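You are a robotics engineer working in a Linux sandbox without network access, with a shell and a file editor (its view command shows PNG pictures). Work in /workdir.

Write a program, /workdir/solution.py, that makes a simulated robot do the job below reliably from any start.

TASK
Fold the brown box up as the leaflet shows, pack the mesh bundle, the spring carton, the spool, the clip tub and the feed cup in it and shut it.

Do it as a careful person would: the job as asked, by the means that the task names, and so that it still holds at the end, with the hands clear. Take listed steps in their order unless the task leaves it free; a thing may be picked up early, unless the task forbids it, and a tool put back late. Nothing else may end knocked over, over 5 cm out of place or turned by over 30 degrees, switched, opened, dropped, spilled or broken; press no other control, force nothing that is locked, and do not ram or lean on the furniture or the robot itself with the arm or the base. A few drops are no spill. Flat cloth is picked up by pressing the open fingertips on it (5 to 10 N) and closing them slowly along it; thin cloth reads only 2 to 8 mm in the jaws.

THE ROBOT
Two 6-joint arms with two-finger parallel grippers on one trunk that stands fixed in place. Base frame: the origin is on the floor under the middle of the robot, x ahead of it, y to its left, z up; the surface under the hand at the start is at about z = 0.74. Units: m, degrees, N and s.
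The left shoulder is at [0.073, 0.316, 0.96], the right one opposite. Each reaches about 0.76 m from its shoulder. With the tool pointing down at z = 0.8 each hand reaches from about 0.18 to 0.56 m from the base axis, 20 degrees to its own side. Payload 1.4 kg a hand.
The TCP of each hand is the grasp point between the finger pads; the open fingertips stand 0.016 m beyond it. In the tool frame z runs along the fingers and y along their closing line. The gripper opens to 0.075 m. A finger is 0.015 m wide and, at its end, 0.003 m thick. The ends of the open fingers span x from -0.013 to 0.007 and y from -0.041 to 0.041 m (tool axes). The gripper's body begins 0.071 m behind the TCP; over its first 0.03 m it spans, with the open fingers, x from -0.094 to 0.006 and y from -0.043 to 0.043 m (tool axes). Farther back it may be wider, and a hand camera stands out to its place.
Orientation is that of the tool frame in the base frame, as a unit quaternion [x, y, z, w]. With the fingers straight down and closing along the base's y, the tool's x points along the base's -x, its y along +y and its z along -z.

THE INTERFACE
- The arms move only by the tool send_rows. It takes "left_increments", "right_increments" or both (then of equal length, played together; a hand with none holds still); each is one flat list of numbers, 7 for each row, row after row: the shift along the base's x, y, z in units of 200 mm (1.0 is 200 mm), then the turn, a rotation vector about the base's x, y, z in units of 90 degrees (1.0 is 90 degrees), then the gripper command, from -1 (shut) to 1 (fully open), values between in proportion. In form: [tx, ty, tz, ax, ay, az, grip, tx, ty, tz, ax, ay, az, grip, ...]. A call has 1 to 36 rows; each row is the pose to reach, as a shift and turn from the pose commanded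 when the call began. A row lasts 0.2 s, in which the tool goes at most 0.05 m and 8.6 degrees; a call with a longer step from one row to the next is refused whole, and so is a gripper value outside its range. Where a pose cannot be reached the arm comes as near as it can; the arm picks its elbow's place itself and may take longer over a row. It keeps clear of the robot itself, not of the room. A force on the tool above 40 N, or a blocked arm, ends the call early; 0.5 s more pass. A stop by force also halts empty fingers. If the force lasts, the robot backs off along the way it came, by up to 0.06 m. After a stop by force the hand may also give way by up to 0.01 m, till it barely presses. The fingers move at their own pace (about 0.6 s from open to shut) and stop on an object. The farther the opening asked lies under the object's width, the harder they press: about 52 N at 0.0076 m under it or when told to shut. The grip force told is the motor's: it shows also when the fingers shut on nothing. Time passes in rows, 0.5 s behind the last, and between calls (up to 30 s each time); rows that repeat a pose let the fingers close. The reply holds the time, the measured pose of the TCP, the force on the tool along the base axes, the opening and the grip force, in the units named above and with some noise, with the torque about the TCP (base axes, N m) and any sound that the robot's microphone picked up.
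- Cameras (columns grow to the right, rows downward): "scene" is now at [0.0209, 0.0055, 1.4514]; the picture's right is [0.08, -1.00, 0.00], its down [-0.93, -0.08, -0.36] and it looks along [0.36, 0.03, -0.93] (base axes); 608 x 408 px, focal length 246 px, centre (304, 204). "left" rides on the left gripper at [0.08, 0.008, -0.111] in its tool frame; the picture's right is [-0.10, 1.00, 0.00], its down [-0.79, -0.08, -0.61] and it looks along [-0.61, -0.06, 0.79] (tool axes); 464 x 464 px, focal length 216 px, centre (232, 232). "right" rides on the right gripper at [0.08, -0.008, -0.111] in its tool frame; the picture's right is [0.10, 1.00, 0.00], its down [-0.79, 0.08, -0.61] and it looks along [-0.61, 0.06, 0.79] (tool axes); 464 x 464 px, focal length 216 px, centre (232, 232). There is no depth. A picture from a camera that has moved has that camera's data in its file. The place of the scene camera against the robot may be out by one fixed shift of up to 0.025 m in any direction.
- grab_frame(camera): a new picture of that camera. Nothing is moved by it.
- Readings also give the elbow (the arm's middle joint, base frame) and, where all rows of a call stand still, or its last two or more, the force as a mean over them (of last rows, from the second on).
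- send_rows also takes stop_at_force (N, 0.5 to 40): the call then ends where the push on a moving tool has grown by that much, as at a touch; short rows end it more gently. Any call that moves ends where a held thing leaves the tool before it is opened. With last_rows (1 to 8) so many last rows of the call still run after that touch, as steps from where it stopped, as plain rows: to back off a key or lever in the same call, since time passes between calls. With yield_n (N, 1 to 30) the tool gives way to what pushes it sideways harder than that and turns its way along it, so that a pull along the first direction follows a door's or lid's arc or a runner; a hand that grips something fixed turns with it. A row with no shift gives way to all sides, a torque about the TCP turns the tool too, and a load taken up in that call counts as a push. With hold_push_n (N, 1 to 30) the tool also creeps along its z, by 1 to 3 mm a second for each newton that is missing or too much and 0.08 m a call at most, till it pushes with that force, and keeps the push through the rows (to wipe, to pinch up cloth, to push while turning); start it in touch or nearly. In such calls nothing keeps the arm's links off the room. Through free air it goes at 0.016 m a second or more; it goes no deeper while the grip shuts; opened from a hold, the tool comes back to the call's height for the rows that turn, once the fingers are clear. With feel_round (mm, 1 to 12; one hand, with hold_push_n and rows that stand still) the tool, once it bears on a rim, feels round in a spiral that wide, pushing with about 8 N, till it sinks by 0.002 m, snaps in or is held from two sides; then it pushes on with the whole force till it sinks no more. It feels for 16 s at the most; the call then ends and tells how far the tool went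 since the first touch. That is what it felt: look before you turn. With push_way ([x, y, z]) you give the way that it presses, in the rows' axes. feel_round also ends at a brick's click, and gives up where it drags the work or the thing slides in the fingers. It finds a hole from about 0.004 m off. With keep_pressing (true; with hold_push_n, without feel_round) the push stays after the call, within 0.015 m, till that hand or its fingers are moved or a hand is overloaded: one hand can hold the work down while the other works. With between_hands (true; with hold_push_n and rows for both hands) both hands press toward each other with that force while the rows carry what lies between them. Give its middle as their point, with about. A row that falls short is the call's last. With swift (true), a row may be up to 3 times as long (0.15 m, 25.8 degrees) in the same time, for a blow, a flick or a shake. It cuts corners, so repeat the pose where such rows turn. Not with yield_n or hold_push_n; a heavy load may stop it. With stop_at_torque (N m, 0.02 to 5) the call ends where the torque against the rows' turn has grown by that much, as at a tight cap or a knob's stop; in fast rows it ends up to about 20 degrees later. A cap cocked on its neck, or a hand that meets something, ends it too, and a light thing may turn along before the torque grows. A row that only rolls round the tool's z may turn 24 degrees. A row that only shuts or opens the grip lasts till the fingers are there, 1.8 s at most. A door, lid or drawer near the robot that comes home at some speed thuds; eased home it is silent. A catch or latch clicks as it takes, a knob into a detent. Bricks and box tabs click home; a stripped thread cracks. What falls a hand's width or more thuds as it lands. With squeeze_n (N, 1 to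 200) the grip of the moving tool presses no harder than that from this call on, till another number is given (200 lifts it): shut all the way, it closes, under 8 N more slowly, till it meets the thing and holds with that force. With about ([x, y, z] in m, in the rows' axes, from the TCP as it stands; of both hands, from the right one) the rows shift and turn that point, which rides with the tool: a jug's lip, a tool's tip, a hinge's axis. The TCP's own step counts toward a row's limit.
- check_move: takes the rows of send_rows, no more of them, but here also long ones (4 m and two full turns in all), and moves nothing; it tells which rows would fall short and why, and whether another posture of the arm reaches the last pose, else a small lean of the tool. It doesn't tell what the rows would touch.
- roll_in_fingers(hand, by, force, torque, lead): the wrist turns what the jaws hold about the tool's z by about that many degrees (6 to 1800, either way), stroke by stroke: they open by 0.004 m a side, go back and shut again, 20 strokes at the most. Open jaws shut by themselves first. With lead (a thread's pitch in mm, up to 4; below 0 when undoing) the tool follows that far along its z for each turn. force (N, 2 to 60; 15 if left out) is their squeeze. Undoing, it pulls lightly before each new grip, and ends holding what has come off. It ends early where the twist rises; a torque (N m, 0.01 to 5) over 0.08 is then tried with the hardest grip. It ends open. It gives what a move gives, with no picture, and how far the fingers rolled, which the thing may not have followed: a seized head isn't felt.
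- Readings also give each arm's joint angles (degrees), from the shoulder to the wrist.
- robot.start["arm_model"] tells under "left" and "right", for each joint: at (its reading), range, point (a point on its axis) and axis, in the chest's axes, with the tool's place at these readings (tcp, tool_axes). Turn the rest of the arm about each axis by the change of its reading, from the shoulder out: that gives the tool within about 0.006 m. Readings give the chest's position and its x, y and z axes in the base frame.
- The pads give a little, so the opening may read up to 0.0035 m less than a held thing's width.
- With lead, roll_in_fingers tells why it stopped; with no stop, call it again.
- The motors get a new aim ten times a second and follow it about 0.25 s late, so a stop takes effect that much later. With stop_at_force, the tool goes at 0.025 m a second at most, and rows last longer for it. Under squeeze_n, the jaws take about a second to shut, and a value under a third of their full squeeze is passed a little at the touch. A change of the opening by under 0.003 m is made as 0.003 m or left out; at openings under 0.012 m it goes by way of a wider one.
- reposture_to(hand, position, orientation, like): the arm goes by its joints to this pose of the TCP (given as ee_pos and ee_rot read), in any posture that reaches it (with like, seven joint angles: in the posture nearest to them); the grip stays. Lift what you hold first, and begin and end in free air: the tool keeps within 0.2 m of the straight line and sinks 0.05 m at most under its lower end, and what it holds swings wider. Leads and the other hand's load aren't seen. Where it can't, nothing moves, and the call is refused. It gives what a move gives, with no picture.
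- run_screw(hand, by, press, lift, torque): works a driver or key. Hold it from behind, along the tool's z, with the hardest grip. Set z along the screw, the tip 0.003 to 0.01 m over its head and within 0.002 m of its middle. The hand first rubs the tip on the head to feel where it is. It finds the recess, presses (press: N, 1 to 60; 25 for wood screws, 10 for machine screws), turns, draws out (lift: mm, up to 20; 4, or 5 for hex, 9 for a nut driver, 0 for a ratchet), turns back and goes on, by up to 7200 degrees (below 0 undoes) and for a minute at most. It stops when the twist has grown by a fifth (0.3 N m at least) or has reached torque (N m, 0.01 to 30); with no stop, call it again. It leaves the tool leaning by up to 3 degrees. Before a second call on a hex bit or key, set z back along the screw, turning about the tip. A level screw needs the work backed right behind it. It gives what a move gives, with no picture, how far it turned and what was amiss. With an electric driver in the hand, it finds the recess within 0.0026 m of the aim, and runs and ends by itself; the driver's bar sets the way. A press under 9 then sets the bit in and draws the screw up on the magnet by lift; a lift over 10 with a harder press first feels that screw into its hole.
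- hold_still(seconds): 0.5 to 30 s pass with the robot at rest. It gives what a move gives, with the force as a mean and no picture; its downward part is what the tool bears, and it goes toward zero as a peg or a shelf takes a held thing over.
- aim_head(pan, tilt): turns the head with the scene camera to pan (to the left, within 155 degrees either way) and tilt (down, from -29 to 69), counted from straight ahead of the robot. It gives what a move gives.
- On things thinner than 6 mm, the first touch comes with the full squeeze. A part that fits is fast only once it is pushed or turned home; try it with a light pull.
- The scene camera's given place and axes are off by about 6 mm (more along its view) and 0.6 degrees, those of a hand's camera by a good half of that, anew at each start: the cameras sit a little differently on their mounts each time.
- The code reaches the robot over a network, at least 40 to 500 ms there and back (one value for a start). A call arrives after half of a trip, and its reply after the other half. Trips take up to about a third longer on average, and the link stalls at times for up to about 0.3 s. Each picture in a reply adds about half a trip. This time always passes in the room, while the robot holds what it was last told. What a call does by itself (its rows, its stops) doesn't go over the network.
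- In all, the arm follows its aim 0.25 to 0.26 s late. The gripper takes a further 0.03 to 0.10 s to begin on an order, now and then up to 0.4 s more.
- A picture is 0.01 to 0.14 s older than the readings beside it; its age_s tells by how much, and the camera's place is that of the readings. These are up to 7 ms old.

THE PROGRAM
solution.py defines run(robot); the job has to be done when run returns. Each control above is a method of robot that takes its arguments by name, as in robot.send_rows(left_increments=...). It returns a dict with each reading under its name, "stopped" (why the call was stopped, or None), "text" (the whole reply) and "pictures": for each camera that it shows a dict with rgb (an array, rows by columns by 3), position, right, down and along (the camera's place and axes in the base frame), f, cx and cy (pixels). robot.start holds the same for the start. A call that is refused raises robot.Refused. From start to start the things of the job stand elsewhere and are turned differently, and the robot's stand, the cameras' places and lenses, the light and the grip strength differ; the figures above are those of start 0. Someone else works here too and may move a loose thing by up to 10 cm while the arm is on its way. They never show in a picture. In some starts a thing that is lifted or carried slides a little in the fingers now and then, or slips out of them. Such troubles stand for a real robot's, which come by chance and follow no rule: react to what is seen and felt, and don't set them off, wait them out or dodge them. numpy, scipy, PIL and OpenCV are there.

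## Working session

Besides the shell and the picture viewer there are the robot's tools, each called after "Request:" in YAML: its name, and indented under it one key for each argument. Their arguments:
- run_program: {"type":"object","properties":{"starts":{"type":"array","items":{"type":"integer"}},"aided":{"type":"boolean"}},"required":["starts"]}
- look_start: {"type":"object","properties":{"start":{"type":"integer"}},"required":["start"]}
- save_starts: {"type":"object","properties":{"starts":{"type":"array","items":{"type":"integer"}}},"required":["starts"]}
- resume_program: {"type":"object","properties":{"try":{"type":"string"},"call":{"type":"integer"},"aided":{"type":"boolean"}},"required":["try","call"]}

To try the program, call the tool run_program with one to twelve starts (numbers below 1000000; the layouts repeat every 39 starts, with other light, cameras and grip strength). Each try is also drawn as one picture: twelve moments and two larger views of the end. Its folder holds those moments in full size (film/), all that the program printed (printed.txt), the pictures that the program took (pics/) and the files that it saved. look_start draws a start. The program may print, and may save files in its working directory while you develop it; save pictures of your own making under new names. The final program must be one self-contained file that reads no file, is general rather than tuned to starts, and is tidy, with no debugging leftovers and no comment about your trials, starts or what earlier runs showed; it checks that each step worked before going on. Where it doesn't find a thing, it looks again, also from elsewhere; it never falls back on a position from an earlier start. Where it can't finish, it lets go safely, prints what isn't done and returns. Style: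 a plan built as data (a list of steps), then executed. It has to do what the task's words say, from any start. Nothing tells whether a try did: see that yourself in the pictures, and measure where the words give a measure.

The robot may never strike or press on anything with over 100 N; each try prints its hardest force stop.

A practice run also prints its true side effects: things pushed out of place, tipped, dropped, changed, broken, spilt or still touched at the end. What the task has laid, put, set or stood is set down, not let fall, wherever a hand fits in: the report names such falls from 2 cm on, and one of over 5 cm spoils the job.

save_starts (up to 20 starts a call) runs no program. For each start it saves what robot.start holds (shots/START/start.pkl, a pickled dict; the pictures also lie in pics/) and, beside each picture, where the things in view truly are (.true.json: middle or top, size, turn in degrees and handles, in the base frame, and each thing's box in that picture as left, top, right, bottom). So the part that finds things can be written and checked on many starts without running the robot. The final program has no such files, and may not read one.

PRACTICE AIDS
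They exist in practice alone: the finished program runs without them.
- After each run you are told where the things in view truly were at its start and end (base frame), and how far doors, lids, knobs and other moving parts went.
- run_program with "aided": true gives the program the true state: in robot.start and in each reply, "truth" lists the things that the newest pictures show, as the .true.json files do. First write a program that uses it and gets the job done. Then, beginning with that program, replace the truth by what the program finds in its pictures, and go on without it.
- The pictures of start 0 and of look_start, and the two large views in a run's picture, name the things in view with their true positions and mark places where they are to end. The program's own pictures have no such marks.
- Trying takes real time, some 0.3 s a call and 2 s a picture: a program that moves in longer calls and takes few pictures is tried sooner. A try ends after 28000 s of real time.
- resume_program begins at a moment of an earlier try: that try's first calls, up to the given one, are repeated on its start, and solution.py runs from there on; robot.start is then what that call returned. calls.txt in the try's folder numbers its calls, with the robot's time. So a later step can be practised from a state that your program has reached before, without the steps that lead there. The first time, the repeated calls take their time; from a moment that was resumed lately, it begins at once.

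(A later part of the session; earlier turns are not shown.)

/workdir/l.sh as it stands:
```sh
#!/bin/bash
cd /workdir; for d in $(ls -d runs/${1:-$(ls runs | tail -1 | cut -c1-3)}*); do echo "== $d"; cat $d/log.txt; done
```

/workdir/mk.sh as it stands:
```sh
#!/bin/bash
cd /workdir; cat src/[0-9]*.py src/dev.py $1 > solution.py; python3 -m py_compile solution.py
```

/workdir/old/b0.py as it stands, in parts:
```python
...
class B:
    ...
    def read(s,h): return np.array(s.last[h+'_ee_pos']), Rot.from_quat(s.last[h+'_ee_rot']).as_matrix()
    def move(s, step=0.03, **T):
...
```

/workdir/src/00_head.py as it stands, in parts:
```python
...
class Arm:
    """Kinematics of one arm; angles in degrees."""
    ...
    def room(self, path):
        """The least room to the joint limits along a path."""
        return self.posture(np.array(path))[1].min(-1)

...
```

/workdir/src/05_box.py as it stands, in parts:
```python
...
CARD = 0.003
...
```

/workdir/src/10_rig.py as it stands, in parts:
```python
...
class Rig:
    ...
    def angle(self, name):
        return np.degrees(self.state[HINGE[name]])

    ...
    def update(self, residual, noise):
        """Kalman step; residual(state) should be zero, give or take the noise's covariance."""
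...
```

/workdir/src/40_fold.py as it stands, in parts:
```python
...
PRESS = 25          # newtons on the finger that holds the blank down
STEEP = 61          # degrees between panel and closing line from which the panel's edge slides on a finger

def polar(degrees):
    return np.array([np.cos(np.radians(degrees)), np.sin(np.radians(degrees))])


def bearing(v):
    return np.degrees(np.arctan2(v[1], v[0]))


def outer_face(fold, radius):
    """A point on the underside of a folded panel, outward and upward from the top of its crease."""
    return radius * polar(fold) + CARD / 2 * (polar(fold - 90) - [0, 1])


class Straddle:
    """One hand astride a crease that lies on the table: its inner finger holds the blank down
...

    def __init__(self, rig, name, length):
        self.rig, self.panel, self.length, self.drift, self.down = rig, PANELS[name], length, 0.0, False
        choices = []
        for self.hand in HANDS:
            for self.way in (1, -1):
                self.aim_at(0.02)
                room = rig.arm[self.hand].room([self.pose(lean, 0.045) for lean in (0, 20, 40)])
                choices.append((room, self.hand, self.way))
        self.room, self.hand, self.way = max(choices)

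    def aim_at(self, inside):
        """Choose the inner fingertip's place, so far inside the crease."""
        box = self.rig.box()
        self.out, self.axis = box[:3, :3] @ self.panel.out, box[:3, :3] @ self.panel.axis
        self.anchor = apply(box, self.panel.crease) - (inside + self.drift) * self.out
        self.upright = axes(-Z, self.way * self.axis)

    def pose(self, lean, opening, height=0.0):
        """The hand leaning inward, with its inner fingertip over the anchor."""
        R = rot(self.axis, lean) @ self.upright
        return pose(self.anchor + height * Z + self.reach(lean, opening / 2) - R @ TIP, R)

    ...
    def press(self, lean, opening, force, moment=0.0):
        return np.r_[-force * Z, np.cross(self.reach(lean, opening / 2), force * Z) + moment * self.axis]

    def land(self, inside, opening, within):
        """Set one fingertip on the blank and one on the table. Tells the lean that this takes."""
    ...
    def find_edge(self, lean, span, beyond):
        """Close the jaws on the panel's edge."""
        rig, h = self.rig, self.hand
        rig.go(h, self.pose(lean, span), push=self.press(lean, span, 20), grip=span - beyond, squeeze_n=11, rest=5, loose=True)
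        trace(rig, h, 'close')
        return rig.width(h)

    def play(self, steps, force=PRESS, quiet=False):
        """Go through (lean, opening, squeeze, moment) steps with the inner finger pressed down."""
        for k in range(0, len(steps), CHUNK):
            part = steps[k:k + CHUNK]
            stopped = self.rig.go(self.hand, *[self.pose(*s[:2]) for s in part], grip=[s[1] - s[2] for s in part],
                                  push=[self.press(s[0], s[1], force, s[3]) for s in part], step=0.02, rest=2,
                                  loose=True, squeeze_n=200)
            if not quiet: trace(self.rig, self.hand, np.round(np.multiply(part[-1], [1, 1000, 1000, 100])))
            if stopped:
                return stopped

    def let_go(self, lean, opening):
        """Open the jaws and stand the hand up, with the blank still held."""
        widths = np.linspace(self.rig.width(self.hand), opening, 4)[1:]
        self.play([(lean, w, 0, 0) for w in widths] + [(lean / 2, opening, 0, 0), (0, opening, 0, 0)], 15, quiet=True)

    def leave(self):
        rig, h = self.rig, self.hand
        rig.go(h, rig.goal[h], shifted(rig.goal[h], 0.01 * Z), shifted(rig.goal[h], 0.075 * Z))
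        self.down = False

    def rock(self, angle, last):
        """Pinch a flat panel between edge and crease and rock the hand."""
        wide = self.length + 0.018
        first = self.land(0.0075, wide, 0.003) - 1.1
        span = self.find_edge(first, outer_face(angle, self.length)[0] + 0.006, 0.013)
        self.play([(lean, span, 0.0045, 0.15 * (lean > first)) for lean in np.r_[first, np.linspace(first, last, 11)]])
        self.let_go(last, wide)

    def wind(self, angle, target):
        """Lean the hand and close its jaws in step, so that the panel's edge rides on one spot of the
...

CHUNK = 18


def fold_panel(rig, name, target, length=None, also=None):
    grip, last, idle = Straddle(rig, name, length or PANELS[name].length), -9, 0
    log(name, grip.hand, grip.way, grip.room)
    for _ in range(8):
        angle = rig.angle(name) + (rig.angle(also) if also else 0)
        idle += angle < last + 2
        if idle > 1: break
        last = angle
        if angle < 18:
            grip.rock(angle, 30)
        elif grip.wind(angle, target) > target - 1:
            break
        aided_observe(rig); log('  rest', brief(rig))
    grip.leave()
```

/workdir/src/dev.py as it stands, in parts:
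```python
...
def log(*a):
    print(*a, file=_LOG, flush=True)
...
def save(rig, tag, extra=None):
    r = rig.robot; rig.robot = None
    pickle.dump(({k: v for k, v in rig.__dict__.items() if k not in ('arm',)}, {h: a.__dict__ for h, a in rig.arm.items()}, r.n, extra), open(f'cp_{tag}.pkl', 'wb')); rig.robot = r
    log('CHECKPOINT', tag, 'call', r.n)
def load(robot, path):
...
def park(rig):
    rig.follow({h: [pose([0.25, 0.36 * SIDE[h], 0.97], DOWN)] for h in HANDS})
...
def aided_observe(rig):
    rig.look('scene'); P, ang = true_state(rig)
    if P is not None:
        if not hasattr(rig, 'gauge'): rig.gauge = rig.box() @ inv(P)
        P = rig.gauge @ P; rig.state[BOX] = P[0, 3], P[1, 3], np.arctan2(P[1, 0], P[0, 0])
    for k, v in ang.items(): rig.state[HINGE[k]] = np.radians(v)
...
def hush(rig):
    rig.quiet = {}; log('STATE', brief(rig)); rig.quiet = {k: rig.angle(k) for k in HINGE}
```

```bash
cd /workdir && ./l.sh | cut -c1-140 | tail -n +12
```

```text
  close r [-52.5 212.   -3.7] [-118.6  212.3   -5.8] g 66.2 11.1 roll 1.8 F [-2 -1 19] box 385 102 -178.8 LLW=22
   plan 0.03306573126830509 36 99.1580552944908
  [34. 45.  1. 15.] r [-50.  212.3  -3.8] [-87.9 212.9  21.4] g 45.4 0.1 roll -33.6 F [-2  0 24] box 385 102 -178.8 LLW=87
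  [19. 14.  0. 12.] r [-57.4 212.5  -3.2] [-70.9 212.6   1.8] g 14.4 14.2 roll -20.7 F [ 3  0 23] box 385 102 -178.8 LLW=148
CHECKPOINT wing call 248
STATE box 385 102 -179.0 LLW=79 LS=69 LF=90 RLW=75 RS=73
  ear l [ 66.6 -61.3  24.2] [ 66.6 -61.3  24.2] g 0.0 41.3 roll 0.5 F [-2  0  2] box 385 102 -178.8 RFE=133 RS=70
box 385 102 -178.8 RFE=69 RS=70
  ear l [-72.  -64.3  25.4] [-72.  -64.3  25.4] g 0.0 41.4 roll 1.3 F [ 4 -2  0] box 385 102 -178.9 LFE=134 RFE=69 RS=70
box 385 102 -178.8 LFE=70 RFE=69 RS=70
CHECKPOINT ears call 263
STATE box 385 102 -179.0 LFE=70 LLW=79 LS=68 LF=90 RFE=68 RLW=75 RS=70
wall top left -1 25.387725111956634
  close l [  -5.2 -177.9   -1.5] [  -4.9 -125.4    0.2] g 52.5 10.7 roll -1.9 F [ 1 -1 23] box 385 104 -178.8 
  [30. 52.  4. 15.] l [  -5.7 -171.4   26.3] [  -5.3 -132.3    0.8] g 46.7 0.0 roll 33.1 F [ 2 -2 26] box 384 101 -178.9 IW=3 LFE=109 LS=73
  rest box 384 101 -178.9 FW=-2 IW=3 LS=69 WT=2
  close l [  -2.7 -177.7   -1.4] [  -2.8 -123.4    0.2] g 54.4 7.3 roll -1.7 F [ 1 -1 24] box 384 103 -179.0 IW=3 LS=69 WT=5
  [30. 54.  4. 15.] l [   9.3 -168.8   26.9] [  11.1 -128.6    0.8] g 48.0 0.0 roll 33.0 F [ 9 -4 26] box 385 103 -179.0 IW=6 LFE=79 LS=92 W
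  rest box 385 103 -178.9 IW=6 LS=69 WT=5
  close l [  -6.1 -177.    -1.5] [  -6.1 -121.3    0.1] g 55.7 11.4 roll -1.6 F [ 2 -3 25] box 385 103 -178.9 IW=6 LS=69 WT=5
  [30. 56.  4. 15.] l [  10.  -169.4   28.2] [  10.7 -127.8    1.6] g 49.3 0.2 roll 32.6 F [10 -5 28] box 385 103 -178.9 IW=6 LFE=81 LS=92 W
  rest box 385 103 -178.9 IW=6 LS=69 WT=5
  close l [  -6.3 -177.3   -1.3] [  -6.2 -123.3    0.3] g 54.1 12.3 roll -1.7 F [ 1 -1 23] box 386 105 -179.0 IW=6 LS=69 WT=6
  [30. 54.  4. 15.] l [  -7.6 -169.8   26.3] [  -7.  -129.1    0.7] g 48.0 0.0 roll 32.1 F [ 3 -3 26] box 387 100 -178.3 IW=4 LFE=111 LS=75 
  rest box 387 100 -178.3 IW=4 LS=69 WT=5
CHECKPOINT inner call 308
STATE box 388 100 -178.1 IW=4 LFE=70 LLW=79 LS=69 LF=89 RFE=68 RLW=75 RS=70 WT=5
```

```bash
cd /workdir
python3 - <<'E'
s=open('src/40_fold.py').read()
s=s.replace("def __init__(self, rig, name, length):","def __init__(self, rig, name, length, along=0.0):\n        self.along = along")
s=s.replace("- (inside + self.drift) * self.out\n","- (inside + self.drift) * self.out + self.along * self.way * self.axis\n")
s=s.replace("def fold_panel(rig, name, target, length=None, also=None):","def fold_panel(rig, name, target, length=None, also=None, along=0.0):").replace("PANELS[name].length), -9, 0","PANELS[name].length, along), -9, 0")
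open('src/40_fold.py','w').write(s)
E
cat > e.py <<'E'
def run(robot):
    rig = load(robot,'044*/cp_ears.pkl'); aided_observe(rig); hush(rig)
    fold_panel(rig,'wall top',180,0.047,'inner wall',0.022); park(rig); aided_observe(rig); save(rig,'inner'); hush(rig)
E
./mk.sh e.py
```

```text
(no output)
```

Request:
resume_program:
  try: "044_start25"
  call: 263
  aided: true

```text
start 25: the program ran to its end; ended at 605 s after 57 calls; force stops 0; side effects: none; picture: runs/045_start25/film.png
truly, at the start (base frame, m): brown box middle [0.378, 0.141, 0.741], turned -178.0 degrees; mesh bundle middle [0.301, 0.398, 0.75], turned -98.0 degrees; brown box inside top [0.379, 0.139, 0.743], turned -178.0 degrees; spring carton middle [0.365, -0.343, 0.753], turned -99.0 degrees; spool middle [0.402, 0.428, 0.752], turned 62.0 degrees; clip tub middle [0.54, 0.387, 0.754], turned -44.0 degrees; feed cup middle [0.518, -0.258, 0.755], turned 28.0 degrees; brown box wall top middle [0.375, 0.274, 0.741], turned to -0.0 degrees (shut 90.0, open 0.0); brown box inner wall middle [0.374, 0.299, 0.741], turned to 0.0 degrees (shut 90.0, open 0.0); brown box front wall middle [0.376, 0.249, 0.741], turned to -0.0 degrees (shut 90.0, open 0.0); brown box right front ear middle [0.263, 0.248, 0.741], turned to -0.0 degrees (shut 90.0, open 0.0); brown box right side middle [0.265, 0.138, 0.741], turned to 0.0 degrees (shut 90.0, open 0.0); brown box left front ear middle [0.488, 0.254, 0.741], turned to -0.0 degrees (shut 90.0, open 0.0); brown box left side middle [0.492, 0.144, 0.741], turned to 0.0 degrees (shut 90.0, open 0.0); brown box lid flap middle [0.387, -0.169, 0.741], turned to 0.0 degrees (shut 90.0, open 0.0); brown box back wall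 middle [0.381, 0.033, 0.741], turned to -0.0 degrees (shut 90.0, open 0.0)
truly, at the end (base frame, m): brown box middle [0.385, 0.114, 0.742], turned -179.0 degrees; mesh bundle middle [0.301, 0.398, 0.75], turned -98.0 degrees; brown box inside top [0.385, 0.113, 0.743], turned -179.0 degrees; spring carton middle [0.365, -0.343, 0.753], turned -99.0 degrees; spool middle [0.402, 0.428, 0.752], turned 62.0 degrees; clip tub middle [0.54, 0.387, 0.754], turned -44.0 degrees; feed cup middle [0.518, -0.258, 0.755], turned 28.0 degrees; brown box right front ear middle [0.308, 0.206, 0.77], turned to 68.3 degrees (shut 90.0, open 0.0); brown box inner wall middle [0.382, 0.271, 0.749], turned to 2.3 degrees (shut 90.0, open 0.0); brown box wall top middle [0.382, 0.247, 0.742], turned to 14.1 degrees (shut 90.0, open 0.0); brown box front wall middle [0.383, 0.223, 0.742], turned to -0.0 degrees (shut 90.0, open 0.0); brown box lid flap middle [0.391, -0.178, 0.759], turned to 89.5 degrees (shut 90.0, open 0.0); brown box right side middle [0.286, 0.112, 0.762], turned to 69.5 degrees (shut 90.0, open 0.0); brown box left front ear middle [0.459, 0.209, 0.771], turned to 69.3 degrees (shut 90.0, open 0.0); brown box right lid wing middle [0.298, -0.102, 0.757], turned to 74.7 degrees (shut 90.0, open 0.0); brown box lid middle [0.389, -0.097, 0.741], turned to 0.0 degrees (shut 90.0, open 0.0)
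truly, parts that move: brown box wall top turns from 90 (shut) to 0 (open) degrees: -0 at the start, -0.1 to 26.9 on the way, 14.1 at the end; brown box inner wall turns from 90 (shut) to 0 (open) degrees: 0 at the start, 0 to 16.2 on the way, 2.3 at the end; brown box front wall turns from 90 (shut) to 0 (open) degrees: -0 at the start, -0.2 to 0.2 on the way, -0 at the end; brown box right front ear turns from 90 (shut) to 0 (open) degrees: -0 at the start, -0.5 to 132.8 on the way, 68.3 at the end; brown box right side turns from 90 (shut) to 0 (open) degrees: 0 at the start, 0 to 73 on the way, 69.5 at the end; brown box left front ear turns from 90 (shut) to 0 (open) degrees: -0 at the start, -0 to 134.1 on the way, 69.3 at the end; brown box left side turns from 90 (shut) to 0 (open) degrees: 0 at the start, 0 to 69.1 on the way, 67.5 at the end; brown box lid flap turns from 90 (shut) to 0 (open) degrees: 0 at the start, 0 to 89.7 on the way, 89.5 at the end
```

```bash
cd /workdir && ./l.sh | cut -c1-150
```

```text
== runs/045_start25
STATE box 385 102 -179.0 LFE=70 LF=90 RFE=68 RLW=75 RS=70
wall top left -1 28.0651952935376
  close l [  14.3 -178.    -1.2] [  14.4 -123.1    0.5] g 55.0 11.5 roll -1.8 F [ 1 -2 24] box 385 104 -178.9 
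  [30. 55.  4. 15.] l [  14.3 -163.4   27.7] [  14.1 -118.9    1.1] g 51.8 5.3 roll 30.9 F [ 3 -1 28] box 385 104 -179.0 IW=16 WT=27
  rest box 385 104 -178.8 WT=7
  close l [  17.8 -177.7   -1.3] [  17.7 -123.3    0.5] g 54.4 7.7 roll -1.9 F [ 0 -2 25] box 385 107 -179.0 WT=7
  [30. 54.  4. 15.] l [  15.9 -162.    26.9] [  16.1 -120.8    1.1] g 48.6 0.1 roll 32.1 F [-1  2 26] box 385 107 -178.9 IW=2 WT=11
  rest box 385 107 -178.9 IW=2 WT=11
  close l [  16.2 -177.1   -1.3] [  16.  -122.1    0.4] g 55.0 8.1 roll -1.8 F [ 0 -2 24] box 385 109 -178.8 IW=2 WT=11
  [30. 55.  4. 15.] l [  15.2 -161.3   27.1] [  15.4 -119.4    1.1] g 49.3 0.1 roll 31.9 F [ 2  0 27] box 385 109 -178.9 IW=2 WT=13
  rest box 385 109 -178.9 IW=2 WT=13
  close l [  14.2 -176.4   -1. ] [  13.9 -121.7    0.6] g 54.7 10.0 roll -1.7 F [ 2 -3 24] box 385 112 -178.9 IW=2 WT=13
  [30. 55.  4. 15.] l [  13.2 -159.9   26.5] [  13.5 -118.1    1. ] g 49.0 0.0 roll 31.4 F [ 2  0 27] box 385 112 -178.8 IW=2 WT=14
  rest box 385 112 -178.8 IW=2 WT=14
  close l [  14.4 -176.5   -1.1] [  14.7 -122.1    0.6] g 54.4 10.3 roll -1.8 F [ 3  0 24] box 385 114 -178.8 IW=2 WT=14
  [30. 54.  4. 15.] l [  13.3 -161.    27. ] [  14.  -119.5    1. ] g 49.0 0.0 roll 32.0 F [ 2  0 27] box 385 114 -178.9 IW=2 WT=14
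  rest box 385 114 -178.9 IW=2 WT=14
CHECKPOINT inner call 320
STATE box 385 114 -179.0 IW=2 LFE=69 LS=68 LF=90 RFE=68 RLW=75 RS=70 WT=14
```

```bash
cd /workdir && python3 - <<'E'
s=open('src/40_fold.py').read()
a=s.index('    def rock('); b=s.index('CHUNK = 18')
s=s[:a]+'''    def stroke(self, angle, target):
        """Lean the hand and close its jaws in step, so that the panel's edge rides on one spot of the
        outer finger. If the panel gets steep enough that way, push it on over to the target."""
        rig, h, length = self.rig, self.hand, self.length
        edge = outer_face(angle, length)
        inside = min(0.067 - edge[0], length + 0.006, 0.0075 + 0.0015 * max(0, angle - 4))
        wide = min(0.075, inside + edge[0] + 0.01)
        first = self.land(inside, wide, 0.003 + 0.0001 * angle) - 1.1 * (angle < 8)
        most = max([28] + [lean for lean in (32, 36, 40) if rig.arm[h].room([self.pose(lean, length)]) > 8])
        span = self.find_edge(first, inside + edge[0] - 0.001, 0.013 if angle < 25 else 0.009)
        if rig.reply[h + '_grasp_force'] < 7 and angle > 30:
            edge = outer_face(np.degrees(np.arccos((span - inside) / length)), length)
        heel = np.array([span - edge[0] + NAIL, 0])
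        steps, asked = [], span - np.interp(angle, [8, 25], [0.0045, 0.003])
        for lean in np.r_[first, np.arange(0, most + 1, 2)]:
            rise = edge[1] + heel[0] * (polar(lean)[1] - polar(first)[1]) + CARD / 2 * polar(lean)[0]
            fold = lean + np.degrees(np.arcsin(min(1, rise / length)) + CARD / 2 / length)
            opening = (outer_face(fold, length) + heel) @ polar(lean) - NAIL
            while opening - asked < np.interp(fold - lean, [15, 45], [0.002, 0.0005]) - 0.00003 * lean:
                asked -= 0.0031
            steps.append((lean, opening, opening - asked, 0.15 * (lean > first)))
            if fold - lean > STEEP:
                break
        log('   plan', round(heel[0] * 1000), lean, round(fold), round(opening * 1000, 1), round(asked * 1000, 1))
        if fold - lean > STEEP:
            radius = 0.62 * length
            slope = [fold, max(125, fold + 1)], [lean, min(most, bearing(outer_face(125, radius) + heel))]
            for fold in np.linspace(fold, target, 16)[1:]:
                tip = outer_face(fold, radius) + heel
                lean = np.interp(fold, *slope) if fold < 125 else min(most, bearing(tip))
                if fold - lean < 90:
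                    opening = (outer_face(fold, length) + heel) @ polar(lean)
                else:
                    opening = tip @ polar(fold - 90) / (polar(lean) @ polar(fold - 90))
                steps.append((lean, opening - NAIL, 0.0, 0.12))
        self.play(steps)
        self.let_go(max(lean, 20), wide)
        return fold


'''+s[b:]
s=s.replace("STEEP = 61 ","NAIL = 0.0025       # thickness of a fingertip\nSTEEP = 61 ")
s=s.replace('''        if angle < 18:
            grip.rock(angle, 30)
        elif grip.wind(angle, target) > target - 1:''','''        if grip.stroke(angle, target) > target - 1:''')
s=s.replace("rig.angle(name) + (rig.angle(also) if also else 0)","rig.angle(name) + (0.86 * rig.angle(also) if also else 0)")
s=s.replace("self.let_go(max(lean, 20), wide)","self.let_go(max(lean, 20), 0.075 if fold > 100 else wide)")
open('src/40_fold.py','w').write(s)
E
./mk.sh e.py
```

```text
(no output)
```

Request:
resume_program:
  try: "044_start25"
  call: 263
  aided: true

```text
start 25: the program ran to its end; ended at 600 s after 51 calls; force stops 1, the hardest at 40 N; side effects: none; picture: runs/046_start25/film.png
truly, at the start (base frame, m): brown box middle [0.378, 0.141, 0.741], turned -178.0 degrees; mesh bundle middle [0.301, 0.398, 0.75], turned -98.0 degrees; brown box inside top [0.379, 0.139, 0.743], turned -178.0 degrees; spring carton middle [0.365, -0.343, 0.753], turned -99.0 degrees; spool middle [0.402, 0.428, 0.752], turned 62.0 degrees; clip tub middle [0.54, 0.387, 0.754], turned -44.0 degrees; feed cup middle [0.518, -0.258, 0.755], turned 28.0 degrees; brown box wall top middle [0.375, 0.274, 0.741], turned to -0.0 degrees (shut 90.0, open 0.0); brown box inner wall middle [0.374, 0.299, 0.741],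 turned to 0.0 degrees (shut 90.0, open 0.0); brown box front wall middle [0.376, 0.249, 0.741], turned to -0.0 degrees (shut 90.0, open 0.0); brown box right front ear middle [0.263, 0.248, 0.741], turned to -0.0 degrees (shut 90.0, open 0.0); brown box right side middle [0.265, 0.138, 0.741], turned to 0.0 degrees (shut 90.0, open 0.0); brown box left front ear middle [0.488, 0.254, 0.741], turned to -0.0 degrees (shut 90.0, open 0.0); brown box left side middle [0.492, 0.144, 0.741], turned to 0.0 degrees (shut 90.0, open 0.0); brown box lid flap middle [0.387, -0.169, 0.741], turned to 0.0 degrees (shut 90.0, open 0.0); brown box back wall middle [0.381, 0.033, 0.741], turned to -0.0 degrees (shut 90.0, open 0.0)
truly, at the end (base frame, m): brown box middle [0.385, 0.105, 0.742], turned -179.0 degrees; mesh bundle middle [0.301, 0.398, 0.75], turned -98.0 degrees; brown box inside top [0.385, 0.103, 0.743], turned -179.0 degrees; spring carton middle [0.365, -0.343, 0.753], turned -99.0 degrees; spool middle [0.402, 0.428, 0.752], turned 62.0 degrees; clip tub middle [0.54, 0.387, 0.754], turned -44.0 degrees; feed cup middle [0.518, -0.258, 0.755], turned 28.0 degrees; brown box right front ear middle [0.308, 0.197, 0.77], turned to 68.2 degrees (shut 90.0, open 0.0); brown box inner wall middle [0.382, 0.261, 0.751], turned to 0.3 degrees (shut 90.0, open 0.0); brown box wall top middle [0.382, 0.238, 0.743], turned to 19.2 degrees (shut 90.0, open 0.0); brown box front wall middle [0.383, 0.213, 0.741], turned to 0.0 degrees (shut 90.0, open 0.0); brown box lid flap middle [0.391, -0.188, 0.759], turned to 89.4 degrees (shut 90.0, open 0.0); brown box right side middle [0.286, 0.103, 0.762], turned to 69.5 degrees (shut 90.0, open 0.0); brown box right lid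 wing middle [0.298, -0.111, 0.757], turned to 74.7 degrees (shut 90.0, open 0.0); brown box left front ear middle [0.459, 0.2, 0.771], turned to 69.1 degrees (shut 90.0, open 0.0); brown box lid middle [0.39, -0.106, 0.741], turned to 0.1 degrees (shut 90.0, open 0.0)
truly, parts that move: brown box wall top turns from 90 (shut) to 0 (open) degrees: -0 at the start, -0 to 42 on the way, 19.2 at the end; brown box inner wall turns from 90 (shut) to 0 (open) degrees: 0 at the start, -1.5 to 13.8 on the way, 0.3 at the end; brown box front wall turns from 90 (shut) to 0 (open) degrees: -0 at the start, -0.2 to 0.7 on the way, 0 at the end; brown box right front ear turns from 90 (shut) to 0 (open) degrees: -0 at the start, -0 to 68.5 on the way, 68.2 at the end; brown box right side turns from 90 (shut) to 0 (open) degrees: 0 at the start, 0 to 69.5 on the way, 69.5 at the end; brown box left front ear turns from 90 (shut) to 0 (open) degrees: -0 at the start, -0 to 69.6 on the way, 69.1 at the end; brown box left side turns from 90 (shut) to 0 (open) degrees: 0 at the start, 0 to 67.5 on the way, 67.5 at the end; brown box lid flap turns from 90 (shut) to 0 (open) degrees: 0 at the start, 0 to 89.6 on the way, 89.4 at the end
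```

```bash
cd /workdir && ./l.sh | cut -c1-150
```

```text
== runs/046_start25
STATE box 385 102 -179.0 LFE=70 LF=90 RFE=68 RLW=75 RS=70
wall top left -1 28.0651952935376
  close l [  14.7 -178.7   -1.1] [  15.  -124.     0.6] g 54.7 9.3 roll -1.7 F [ 1  0 23] box 385 104 -178.8 
   plan 10 40.0 48 51.1 50.2
  [32. 52.  2. 15.] l [  14.  -161.1   28.2] [  14.4 -120.3    1. ] g 49.0 0.0 roll 33.6 F [ 2 -1 27] box 385 104 -178.9 WT=8
  [40. 51.  1. 15.] l [  13.5 -156.2   32.6] [  14.3 -119.7    0.4] g 48.6 0.1 roll 41.4 F [ 2 -1 27] box 385 104 -178.9 WT=8
  rest box 385 104 -178.9 WT=8
  close l [  14.7 -177.8   -1.3] [  14.5 -118.9    0.4] g 58.9 13.4 roll -1.7 F [ 3 -1 23] box 385 107 -178.8 WT=8
   plan 15 40.0 59 52.7 51.3
  [32. 54.  3. 15.] l [  13.5 -157.6   28.7] [  14.  -115.7    1.1] g 50.2 0.0 roll 33.4 F [ 2 -1 27] box 385 107 -178.8 WT=8
  [40. 53.  1. 15.] l [  13.2 -152.2   33.8] [  13.8 -114.7    0.5] g 50.2 0.1 roll 41.6 F [ 1 -1 26] box 385 107 -178.8 WT=8
  rest box 385 107 -178.8 WT=8
  close l [  13.6 -177.7   -1.3] [  13.6 -117.2    0.4] g 60.5 10.7 roll -1.6 F [ 1 -2 23] box 385 109 -178.8 WT=8
   plan 16 40.0 61 53.3 49.8
  [32. 55.  2. 15.] l [  13.4 -159.3   30.5] [  13.4 -114.7    1. ] g 53.4 0.1 roll 33.5 F [ 1 -1 27] box 385 109 -178.8 IW=14 WT=42
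   ! 297 send_rows ['stopped in row 5 (left hand): the force on the tool passed its limit at 40 N (the readings are from after the stop); the commande
  [40. 53.  4. 15.] l [  14.6 -162.8   38.4] [  15.8 -125.9    6.8] g 48.6 0.1 roll 40.6 F [-1  1  1] box 385 105 -178.8 WT=18
  rest box 385 105 -178.8 WT=18
  close l [  13.9 -175.    -1.1] [  12.6 -103.3    0.4] g 71.7 9.6 roll -1.3 F [ 0 -2 24] box 385 106 -178.9 WT=19
   plan 29 40.0 86 52.5 52.6
  [32. 58.  2. 15.] l [  13.8 -150.6   30.4] [  12.1 -102.2    1. ] g 56.6 0.0 roll 31.3 F [ 2 -1 28] box 385 105 -178.8 WT=19
  [40. 53. -0. 15.] l [  13.2 -140.5   32.8] [  12.  -101.2    0.4] g 50.9 0.1 roll 39.5 F [ 2 -2 27] box 385 105 -178.8 WT=19
  rest box 385 105 -178.8 WT=19
CHECKPOINT inner call 314
STATE box 385 105 -178.8 LFE=69 LS=68 LF=89 RFE=68 RLW=75 RS=70 WT=19
```

```bash
cd /workdir && cat > e.py <<'E'
def run(robot):
    global CHUNK; CHUNK=2
    rig = load(robot,'046*/cp_inner.pkl'); aided_observe(rig); hush(rig); rig.quiet.update({'wall top':0,'inner wall':-2})
    g = Straddle(rig,'wall top',0.047,0.022); g.stroke(19,180); g.leave()
E
./mk.sh e.py
```

```text
(no output)
```

Request:
resume_program:
  try: "046_start25"
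  call: 314
  aided: true

```text
start 25: the program ran to its end; ended at 636 s after 23 calls; force stops 2, the hardest at 40 N; side effects: none; picture: runs/047_start25/film.png
truly, at the start (base frame, m): brown box middle [0.378, 0.141, 0.741], turned -178.0 degrees; mesh bundle middle [0.301, 0.398, 0.75], turned -98.0 degrees; brown box inside top [0.379, 0.139, 0.743], turned -178.0 degrees; spring carton middle [0.365, -0.343, 0.753], turned -99.0 degrees; spool middle [0.402, 0.428, 0.752], turned 62.0 degrees; clip tub middle [0.54, 0.387, 0.754], turned -44.0 degrees; feed cup middle [0.518, -0.258, 0.755], turned 28.0 degrees; brown box wall top middle [0.375, 0.274, 0.741], turned to -0.0 degrees (shut 90.0, open 0.0); brown box inner wall middle [0.374, 0.299, 0.741], turned to 0.0 degrees (shut 90.0, open 0.0); brown box front wall middle [0.376, 0.249, 0.741], turned to -0.0 degrees (shut 90.0, open 0.0); brown box right front ear middle [0.263, 0.248, 0.741], turned to -0.0 degrees (shut 90.0, open 0.0); brown box right side middle [0.265, 0.138, 0.741], turned to 0.0 degrees (shut 90.0, open 0.0); brown box left front ear middle [0.488, 0.254, 0.741], turned to -0.0 degrees (shut 90.0, open 0.0); brown box left side middle [0.492, 0.144, 0.741], turned to 0.0 degrees (shut 90.0, open 0.0); brown box lid flap middle [0.387, -0.169, 0.741], turned to 0.0 degrees (shut 90.0, open 0.0); brown box back wall middle [0.381, 0.033, 0.741], turned to -0.0 degrees (shut 90.0, open 0.0)
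truly, at the end (base frame, m): brown box middle [0.386, 0.099, 0.742], turned -179.0 degrees; mesh bundle middle [0.301, 0.398, 0.75], turned -98.0 degrees; brown box inside top [0.386, 0.097, 0.743], turned -179.0 degrees; spring carton middle [0.365, -0.343, 0.753], turned -99.0 degrees; spool middle [0.402, 0.428, 0.752], turned 62.0 degrees; clip tub middle [0.54, 0.387, 0.754], turned -44.0 degrees; feed cup middle [0.518, -0.258, 0.755], turned 28.0 degrees; brown box inner wall middle [0.382, 0.252, 0.756], turned to 0.1 degrees (shut 90.0, open 0.0); brown box wall top middle [0.383, 0.231, 0.743], turned to 31.6 degrees (shut 90.0, open 0.0); brown box front wall middle [0.383, 0.207, 0.742], turned to -0.0 degrees (shut 90.0, open 0.0); brown box right front ear middle [0.308, 0.19, 0.77], turned to 68.0 degrees (shut 90.0, open 0.0); brown box left front ear middle [0.46, 0.193, 0.771], turned to 69.0 degrees (shut 90.0, open 0.0); brown box right side middle [0.287, 0.096, 0.762], turned to 69.5 degrees (shut 90.0, open 0.0); brown box left side middle [0.486, 0.101, 0.762], turned to 67.5 degrees (shut 90.0, open 0.0); brown box back wall middle [0.388, -0.01, 0.742], turned to -0.1 degrees (shut 90.0, open 0.0); brown box right back ear middle [0.289, -0.011, 0.762], turned to -0.4 degrees (shut 90.0, open 0.0)
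truly, parts that move: brown box wall top turns from 90 (shut) to 0 (open) degrees: -0 at the start, -0 to 63.8 on the way, 31.6 at the end; brown box inner wall turns from 90 (shut) to 0 (open) degrees: 0 at the start, -1.5 to 13.8 on the way, 0.1 at the end; brown box front wall turns from 90 (shut) to 0 (open) degrees: -0 at the start, -0.2 to 0.7 on the way, -0 at the end; brown box right front ear turns from 90 (shut) to 0 (open) degrees: -0 at the start, -0 to 68.5 on the way, 68 at the end; brown box right side turns from 90 (shut) to 0 (open) degrees: 0 at the start, 0 to 69.5 on the way, 69.5 at the end; brown box left front ear turns from 90 (shut) to 0 (open) degrees: -0 at the start, -0 to 69.6 on the way, 69 at the end; brown box left side turns from 90 (shut) to 0 (open) degrees: 0 at the start, 0 to 67.5 on the way, 67.5 at the end; brown box lid flap turns from 90 (shut) to 0 (open) degrees: 0 at the start, 0 to 89.6 on the way, 89.4 at the end
```

```bash
cd /workdir && ./l.sh | cut -c1-150
```

```text
== runs/047_start25
STATE box 385 105 -178.8 LFE=69 LF=89 RFE=68 RLW=75 RS=70 WT=19
  close l [  15.5 -174.8   -1. ] [  14.4 -106.3    0.5] g 68.5 13.9 roll -1.2 F [ 1 -3 25] box 385 107 -178.8 IW=0 WT=19
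   plan 26 40.0 84 51.6 49.5
  [ 0. 68.  3. 15.] l [  15.9 -173.9    0.4] [  14.8 -106.1    0.3] g 67.8 13.9 roll 0.1 F [ 1 -3 29] box 385 107 -178.8 IW=1 WT=21
  [ 4. 67.  2. 15.] l [  15.8 -173.1    5.1] [  14.7 -106.     0.5] g 67.2 9.8 roll 3.9 F [ 1 -2 29] box 385 107 -178.8 IW=3 WT=26
  [ 8. 66.  1. 15.] l [  15.8 -171.3    9.8] [  14.6 -105.7    1. ] g 66.2 4.5 roll 7.6 F [ 1 -3 29] box 385 107 -178.8 IW=5 WT=30
  [12. 65.  3. 15.] l [  15.6 -168.7   13.9] [  14.4 -107.1    1.1] g 63.0 4.9 roll 11.8 F [ 1 -3 28] box 385 107 -178.8 IW=7 WT=35
  [16. 64.  2. 15.] l [  15.5 -165.6   18.1] [  14.1 -106.2    1.2] g 61.8 0.1 roll 15.9 F [ 1 -3 29] box 385 107 -178.8 IW=8 WT=40
  [20. 62.  3. 15.] l [  15.5 -161.9   21.5] [  14.2 -105.6    1.3] g 59.8 5.0 roll 19.8 F [ 2 -2 28] box 385 107 -178.8 IW=11 WT=44
  [24. 60.  2. 15.] l [  15.3 -158.2   24.5] [  13.9 -104.9    1.1] g 58.2 0.1 roll 23.8 F [ 2 -2 28] box 385 107 -178.8 IW=11 WT=50
  [28. 58.  3. 15.] l [  15.3 -154.6   27.2] [  14.  -105.7    1.3] g 55.4 0.3 roll 27.9 F [ 1 -2 28] box 385 107 -178.8 IW=12 WT=56
  [32. 56.  1. 15.] l [  15.1 -151.3   29.6] [  13.8 -105.     1.1] g 54.4 0.0 roll 31.7 F [ 2 -3 28] box 385 107 -178.8 IW=12 WT=60
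  [36. 54.  1. 15.] l [  15.2 -148.4   32.5] [  13.9 -104.6    0.7] g 54.1 0.0 roll 36.0 F [ 0 -2 28] box 385 107 -178.8 IW=11 WT=64
   ! 333 send_rows ['stopped in row 3 (left hand): the force on the tool passed its limit at 40 N (the readings are from after the stop); the commande
  [40. 52.  2. 15.] l [  17.3 -160.6   40.2] [  17.9 -123.3    8. ] g 49.3 0.1 roll 40.8 F [-2  1  0] box 385 100 -178.7 IW=0 WT=32
```

```bash
cd /workdir && python3 - <<'E'
s=open('src/40_fold.py').read()
s=s.replace("steps, asked = [], span - np.interp(angle, [8, 25], [0.0045, 0.003])","steps, asked = [], span - rig.reply[h + '_grasp_force'] / GRIP")
s=s.replace("np.interp(fold - lean, [15, 45], [0.002, 0.0005]) - 0.00003 * lean:","np.interp(fold - lean, [8, 15, 45], [0.0033, 0.0023, 0.001]) - 0.00004 * lean:")
s=s.replace("NAIL = 0.0025 ","GRIP = 4700         # newtons a metre of asked opening\nNAIL = 0.0025 ")
s=s.replace("np.arange(0, most + 1, 2)","np.arange(0, most + 1, 1.6)")
s=s.replace("push=[self.press(s[0], s[1], force, s[3]) for s in part]","push=[self.press(s[0], s[1], force - 0.12 * max(0, s[0] - 10) * (force > 20), s[3]) for s in part]")
open('src/40_fold.py','w').write(s)
E
cat > e.py <<'E'
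def run(robot):
    global CHUNK; CHUNK=10
    rig = load(robot,'046*/cp_inner.pkl'); aided_observe(rig); hush(rig); rig.quiet.update({'wall top':0,'inner wall':-2})
    fold_panel(rig,'wall top',165,0.047,'inner wall',0.022); park(rig); aided_observe(rig); save(rig,'inner2'); hush(rig)
E
./mk.sh e.py
```

```text
(no output)
```

Request:
resume_program:
  try: "046_start25"
  call: 314
  aided: true

```text
start 25: the program ran to its end; ended at 652 s after 28 calls; force stops 0; side effects: none; picture: runs/048_start25/film.png
truly, at the start (base frame, m): brown box middle [0.378, 0.141, 0.741], turned -178.0 degrees; mesh bundle middle [0.301, 0.398, 0.75], turned -98.0 degrees; brown box inside top [0.379, 0.139, 0.743], turned -178.0 degrees; spring carton middle [0.365, -0.343, 0.753], turned -99.0 degrees; spool middle [0.402, 0.428, 0.752], turned 62.0 degrees; clip tub middle [0.54, 0.387, 0.754], turned -44.0 degrees; feed cup middle [0.518, -0.258, 0.755], turned 28.0 degrees; brown box wall top middle [0.375, 0.274, 0.741], turned to -0.0 degrees (shut 90.0, open 0.0); brown box inner wall middle [0.374, 0.299, 0.741], turned to 0.0 degrees (shut 90.0, open 0.0); brown box front wall middle [0.376, 0.249, 0.741], turned to -0.0 degrees (shut 90.0, open 0.0); brown box right front ear middle [0.263, 0.248, 0.741], turned to -0.0 degrees (shut 90.0, open 0.0); brown box right side middle [0.265, 0.138, 0.741], turned to 0.0 degrees (shut 90.0, open 0.0); brown box left front ear middle [0.488, 0.254, 0.741], turned to -0.0 degrees (shut 90.0, open 0.0); brown box left side middle [0.492, 0.144, 0.741], turned to 0.0 degrees (shut 90.0, open 0.0); brown box lid flap middle [0.387, -0.169, 0.741], turned to 0.0 degrees (shut 90.0, open 0.0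); brown box back wall middle [0.381, 0.033, 0.741], turned to -0.0 degrees (shut 90.0, open 0.0)
truly, at the end (base frame, m): brown box middle [0.386, 0.109, 0.742], turned -179.0 degrees; mesh bundle middle [0.301, 0.398, 0.75], turned -98.0 degrees; brown box inside top [0.386, 0.107, 0.743], turned -179.0 degrees; spring carton middle [0.365, -0.343, 0.753], turned -99.0 degrees; spool middle [0.402, 0.428, 0.752], turned 62.0 degrees; clip tub middle [0.54, 0.387, 0.754], turned -44.0 degrees; feed cup middle [0.518, -0.258, 0.755], turned 28.0 degrees; brown box right front ear middle [0.308, 0.2, 0.77], turned to 68.6 degrees (shut 90.0, open 0.0); brown box inner wall middle [0.383, 0.244, 0.769], turned to 1.3 degrees (shut 90.0, open 0.0); brown box wall top middle [0.383, 0.239, 0.745], turned to 77.5 degrees (shut 90.0, open 0.0); brown box front wall middle [0.383, 0.217, 0.742], turned to 0.0 degrees (shut 90.0, open 0.0); brown box lid flap middle [0.394, -0.184, 0.759], turned to 89.4 degrees (shut 90.0, open 0.0); brown box right side middle [0.287, 0.106, 0.762], turned to 69.5 degrees (shut 90.0, open 0.0); brown box left front ear middle [0.46, 0.203, 0.771], turned to 69.6 degrees (shut 90.0, open 0.0); brown box right lid wing middle [0.3, -0.108, 0.757], turned to 74.7 degrees (shut 90.0, open 0.0); brown box lid middle [0.392, -0.102, 0.741], turned to 0.1 degrees (shut 90.0, open 0.0)
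truly, parts that move: brown box wall top turns from 90 (shut) to 0 (open) degrees: -0 at the start, -0 to 147.5 on the way, 77.5 at the end; brown box inner wall turns from 90 (shut) to 0 (open) degrees: 0 at the start, -3.6 to 12.5 on the way, 1.3 at the end; brown box front wall turns from 90 (shut) to 0 (open) degrees: -0 at the start, -0.3 to 0.1 on the way, 0 at the end; brown box right front ear turns from 90 (shut) to 0 (open) degrees: -0 at the start, -0 to 87 on the way, 68.6 at the end; brown box right side turns from 90 (shut) to 0 (open) degrees: 0 at the start, 0 to 69.5 on the way, 69.5 at the end; brown box left front ear turns from 90 (shut) to 0 (open) degrees: -0 at the start, -0 to 87 on the way, 69.6 at the end; brown box left side turns from 90 (shut) to 0 (open) degrees: 0 at the start, 0 to 67.5 on the way, 67.4 at the end; brown box lid flap turns from 90 (shut) to 0 (open) degrees: 0 at the start, 0 to 89.4 on the way, 89.4 at the end
```

```bash
cd /workdir && ./l.sh | cut -c1-150
```

```text
== runs/048_start25
STATE box 385 105 -178.8 LFE=69 LF=89 RFE=68 RLW=75 RS=70 WT=19
wall top left -1 28.524088337182377
  close l [  12.9 -174.9   -1.1] [  11.6 -105.5    0.4] g 69.4 8.8 roll -1.3 F [ 1 -3 25] box 385 107 -178.8 IW=0 WT=19
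   plan 27 40.0 85 51.4 48.9
  [13. 66.  4. 15.] l [  12.4 -168.1   15.4] [  11.2 -106.8    1.2] g 63.0 6.9 roll 13.0 F [ 1 -2 28] box 385 106 -178.7 IW=8 WT=37
  [29. 58.  3. 15.] l [  12.2 -154.3   27.9] [  11.  -106.1    1.4] g 55.0 2.5 roll 28.7 F [ 2 -2 26] box 385 106 -178.7 IW=12 WT=56
  [40. 51.  2. 15.] l [  11.6 -144.3   32.4] [  10.6 -108.     1.1] g 48.0 1.4 roll 40.8 F [ 2 -2 22] box 385 106 -178.7 IW=12 WT=71
  rest box 385 106 -178.7 IW=1 WT=34
  close l [  26.1 -164.5   -1. ] [  24.  -106.4    0.6] g 58.2 5.3 roll -1.6 F [ 2 -1 23] box 386 110 -178.7 IW=3 WT=40
   plan 29 9.600000000000001 71 49.6 47.8
  [17. 45.  0. 12.] l [  25.8 -145.    13.8] [  23.9 -103.3    1.3] g 43.5 0.1 roll 16.6 F [ 2 -4 28] box 386 110 -178.7 IW=10 WT=72
  [40. 14.  0. 12.] l [  24.2 -112.9   10.1] [  23.7 -101.5    0.4] g 15.0 0.1 roll 40.2 F [ 1 -3 25] box 386 110 -178.7 IW=7 LFE=85 RFE=85 WT=134
  [40.  7.  0. 12.] l [  24.6 -111.     7.8] [  24.4 -105.8    3.1] g 7.0 14.7 roll 41.8 F [ 1 -4 24] box 386 110 -178.7 IW=-4 LFE=87 RFE=87 WT=148
CHECKPOINT inner2 call 342
STATE box 386 108 -178.7 LFE=70 LS=67 LF=89 RFE=69 RLW=75 RS=70 WT=78
```

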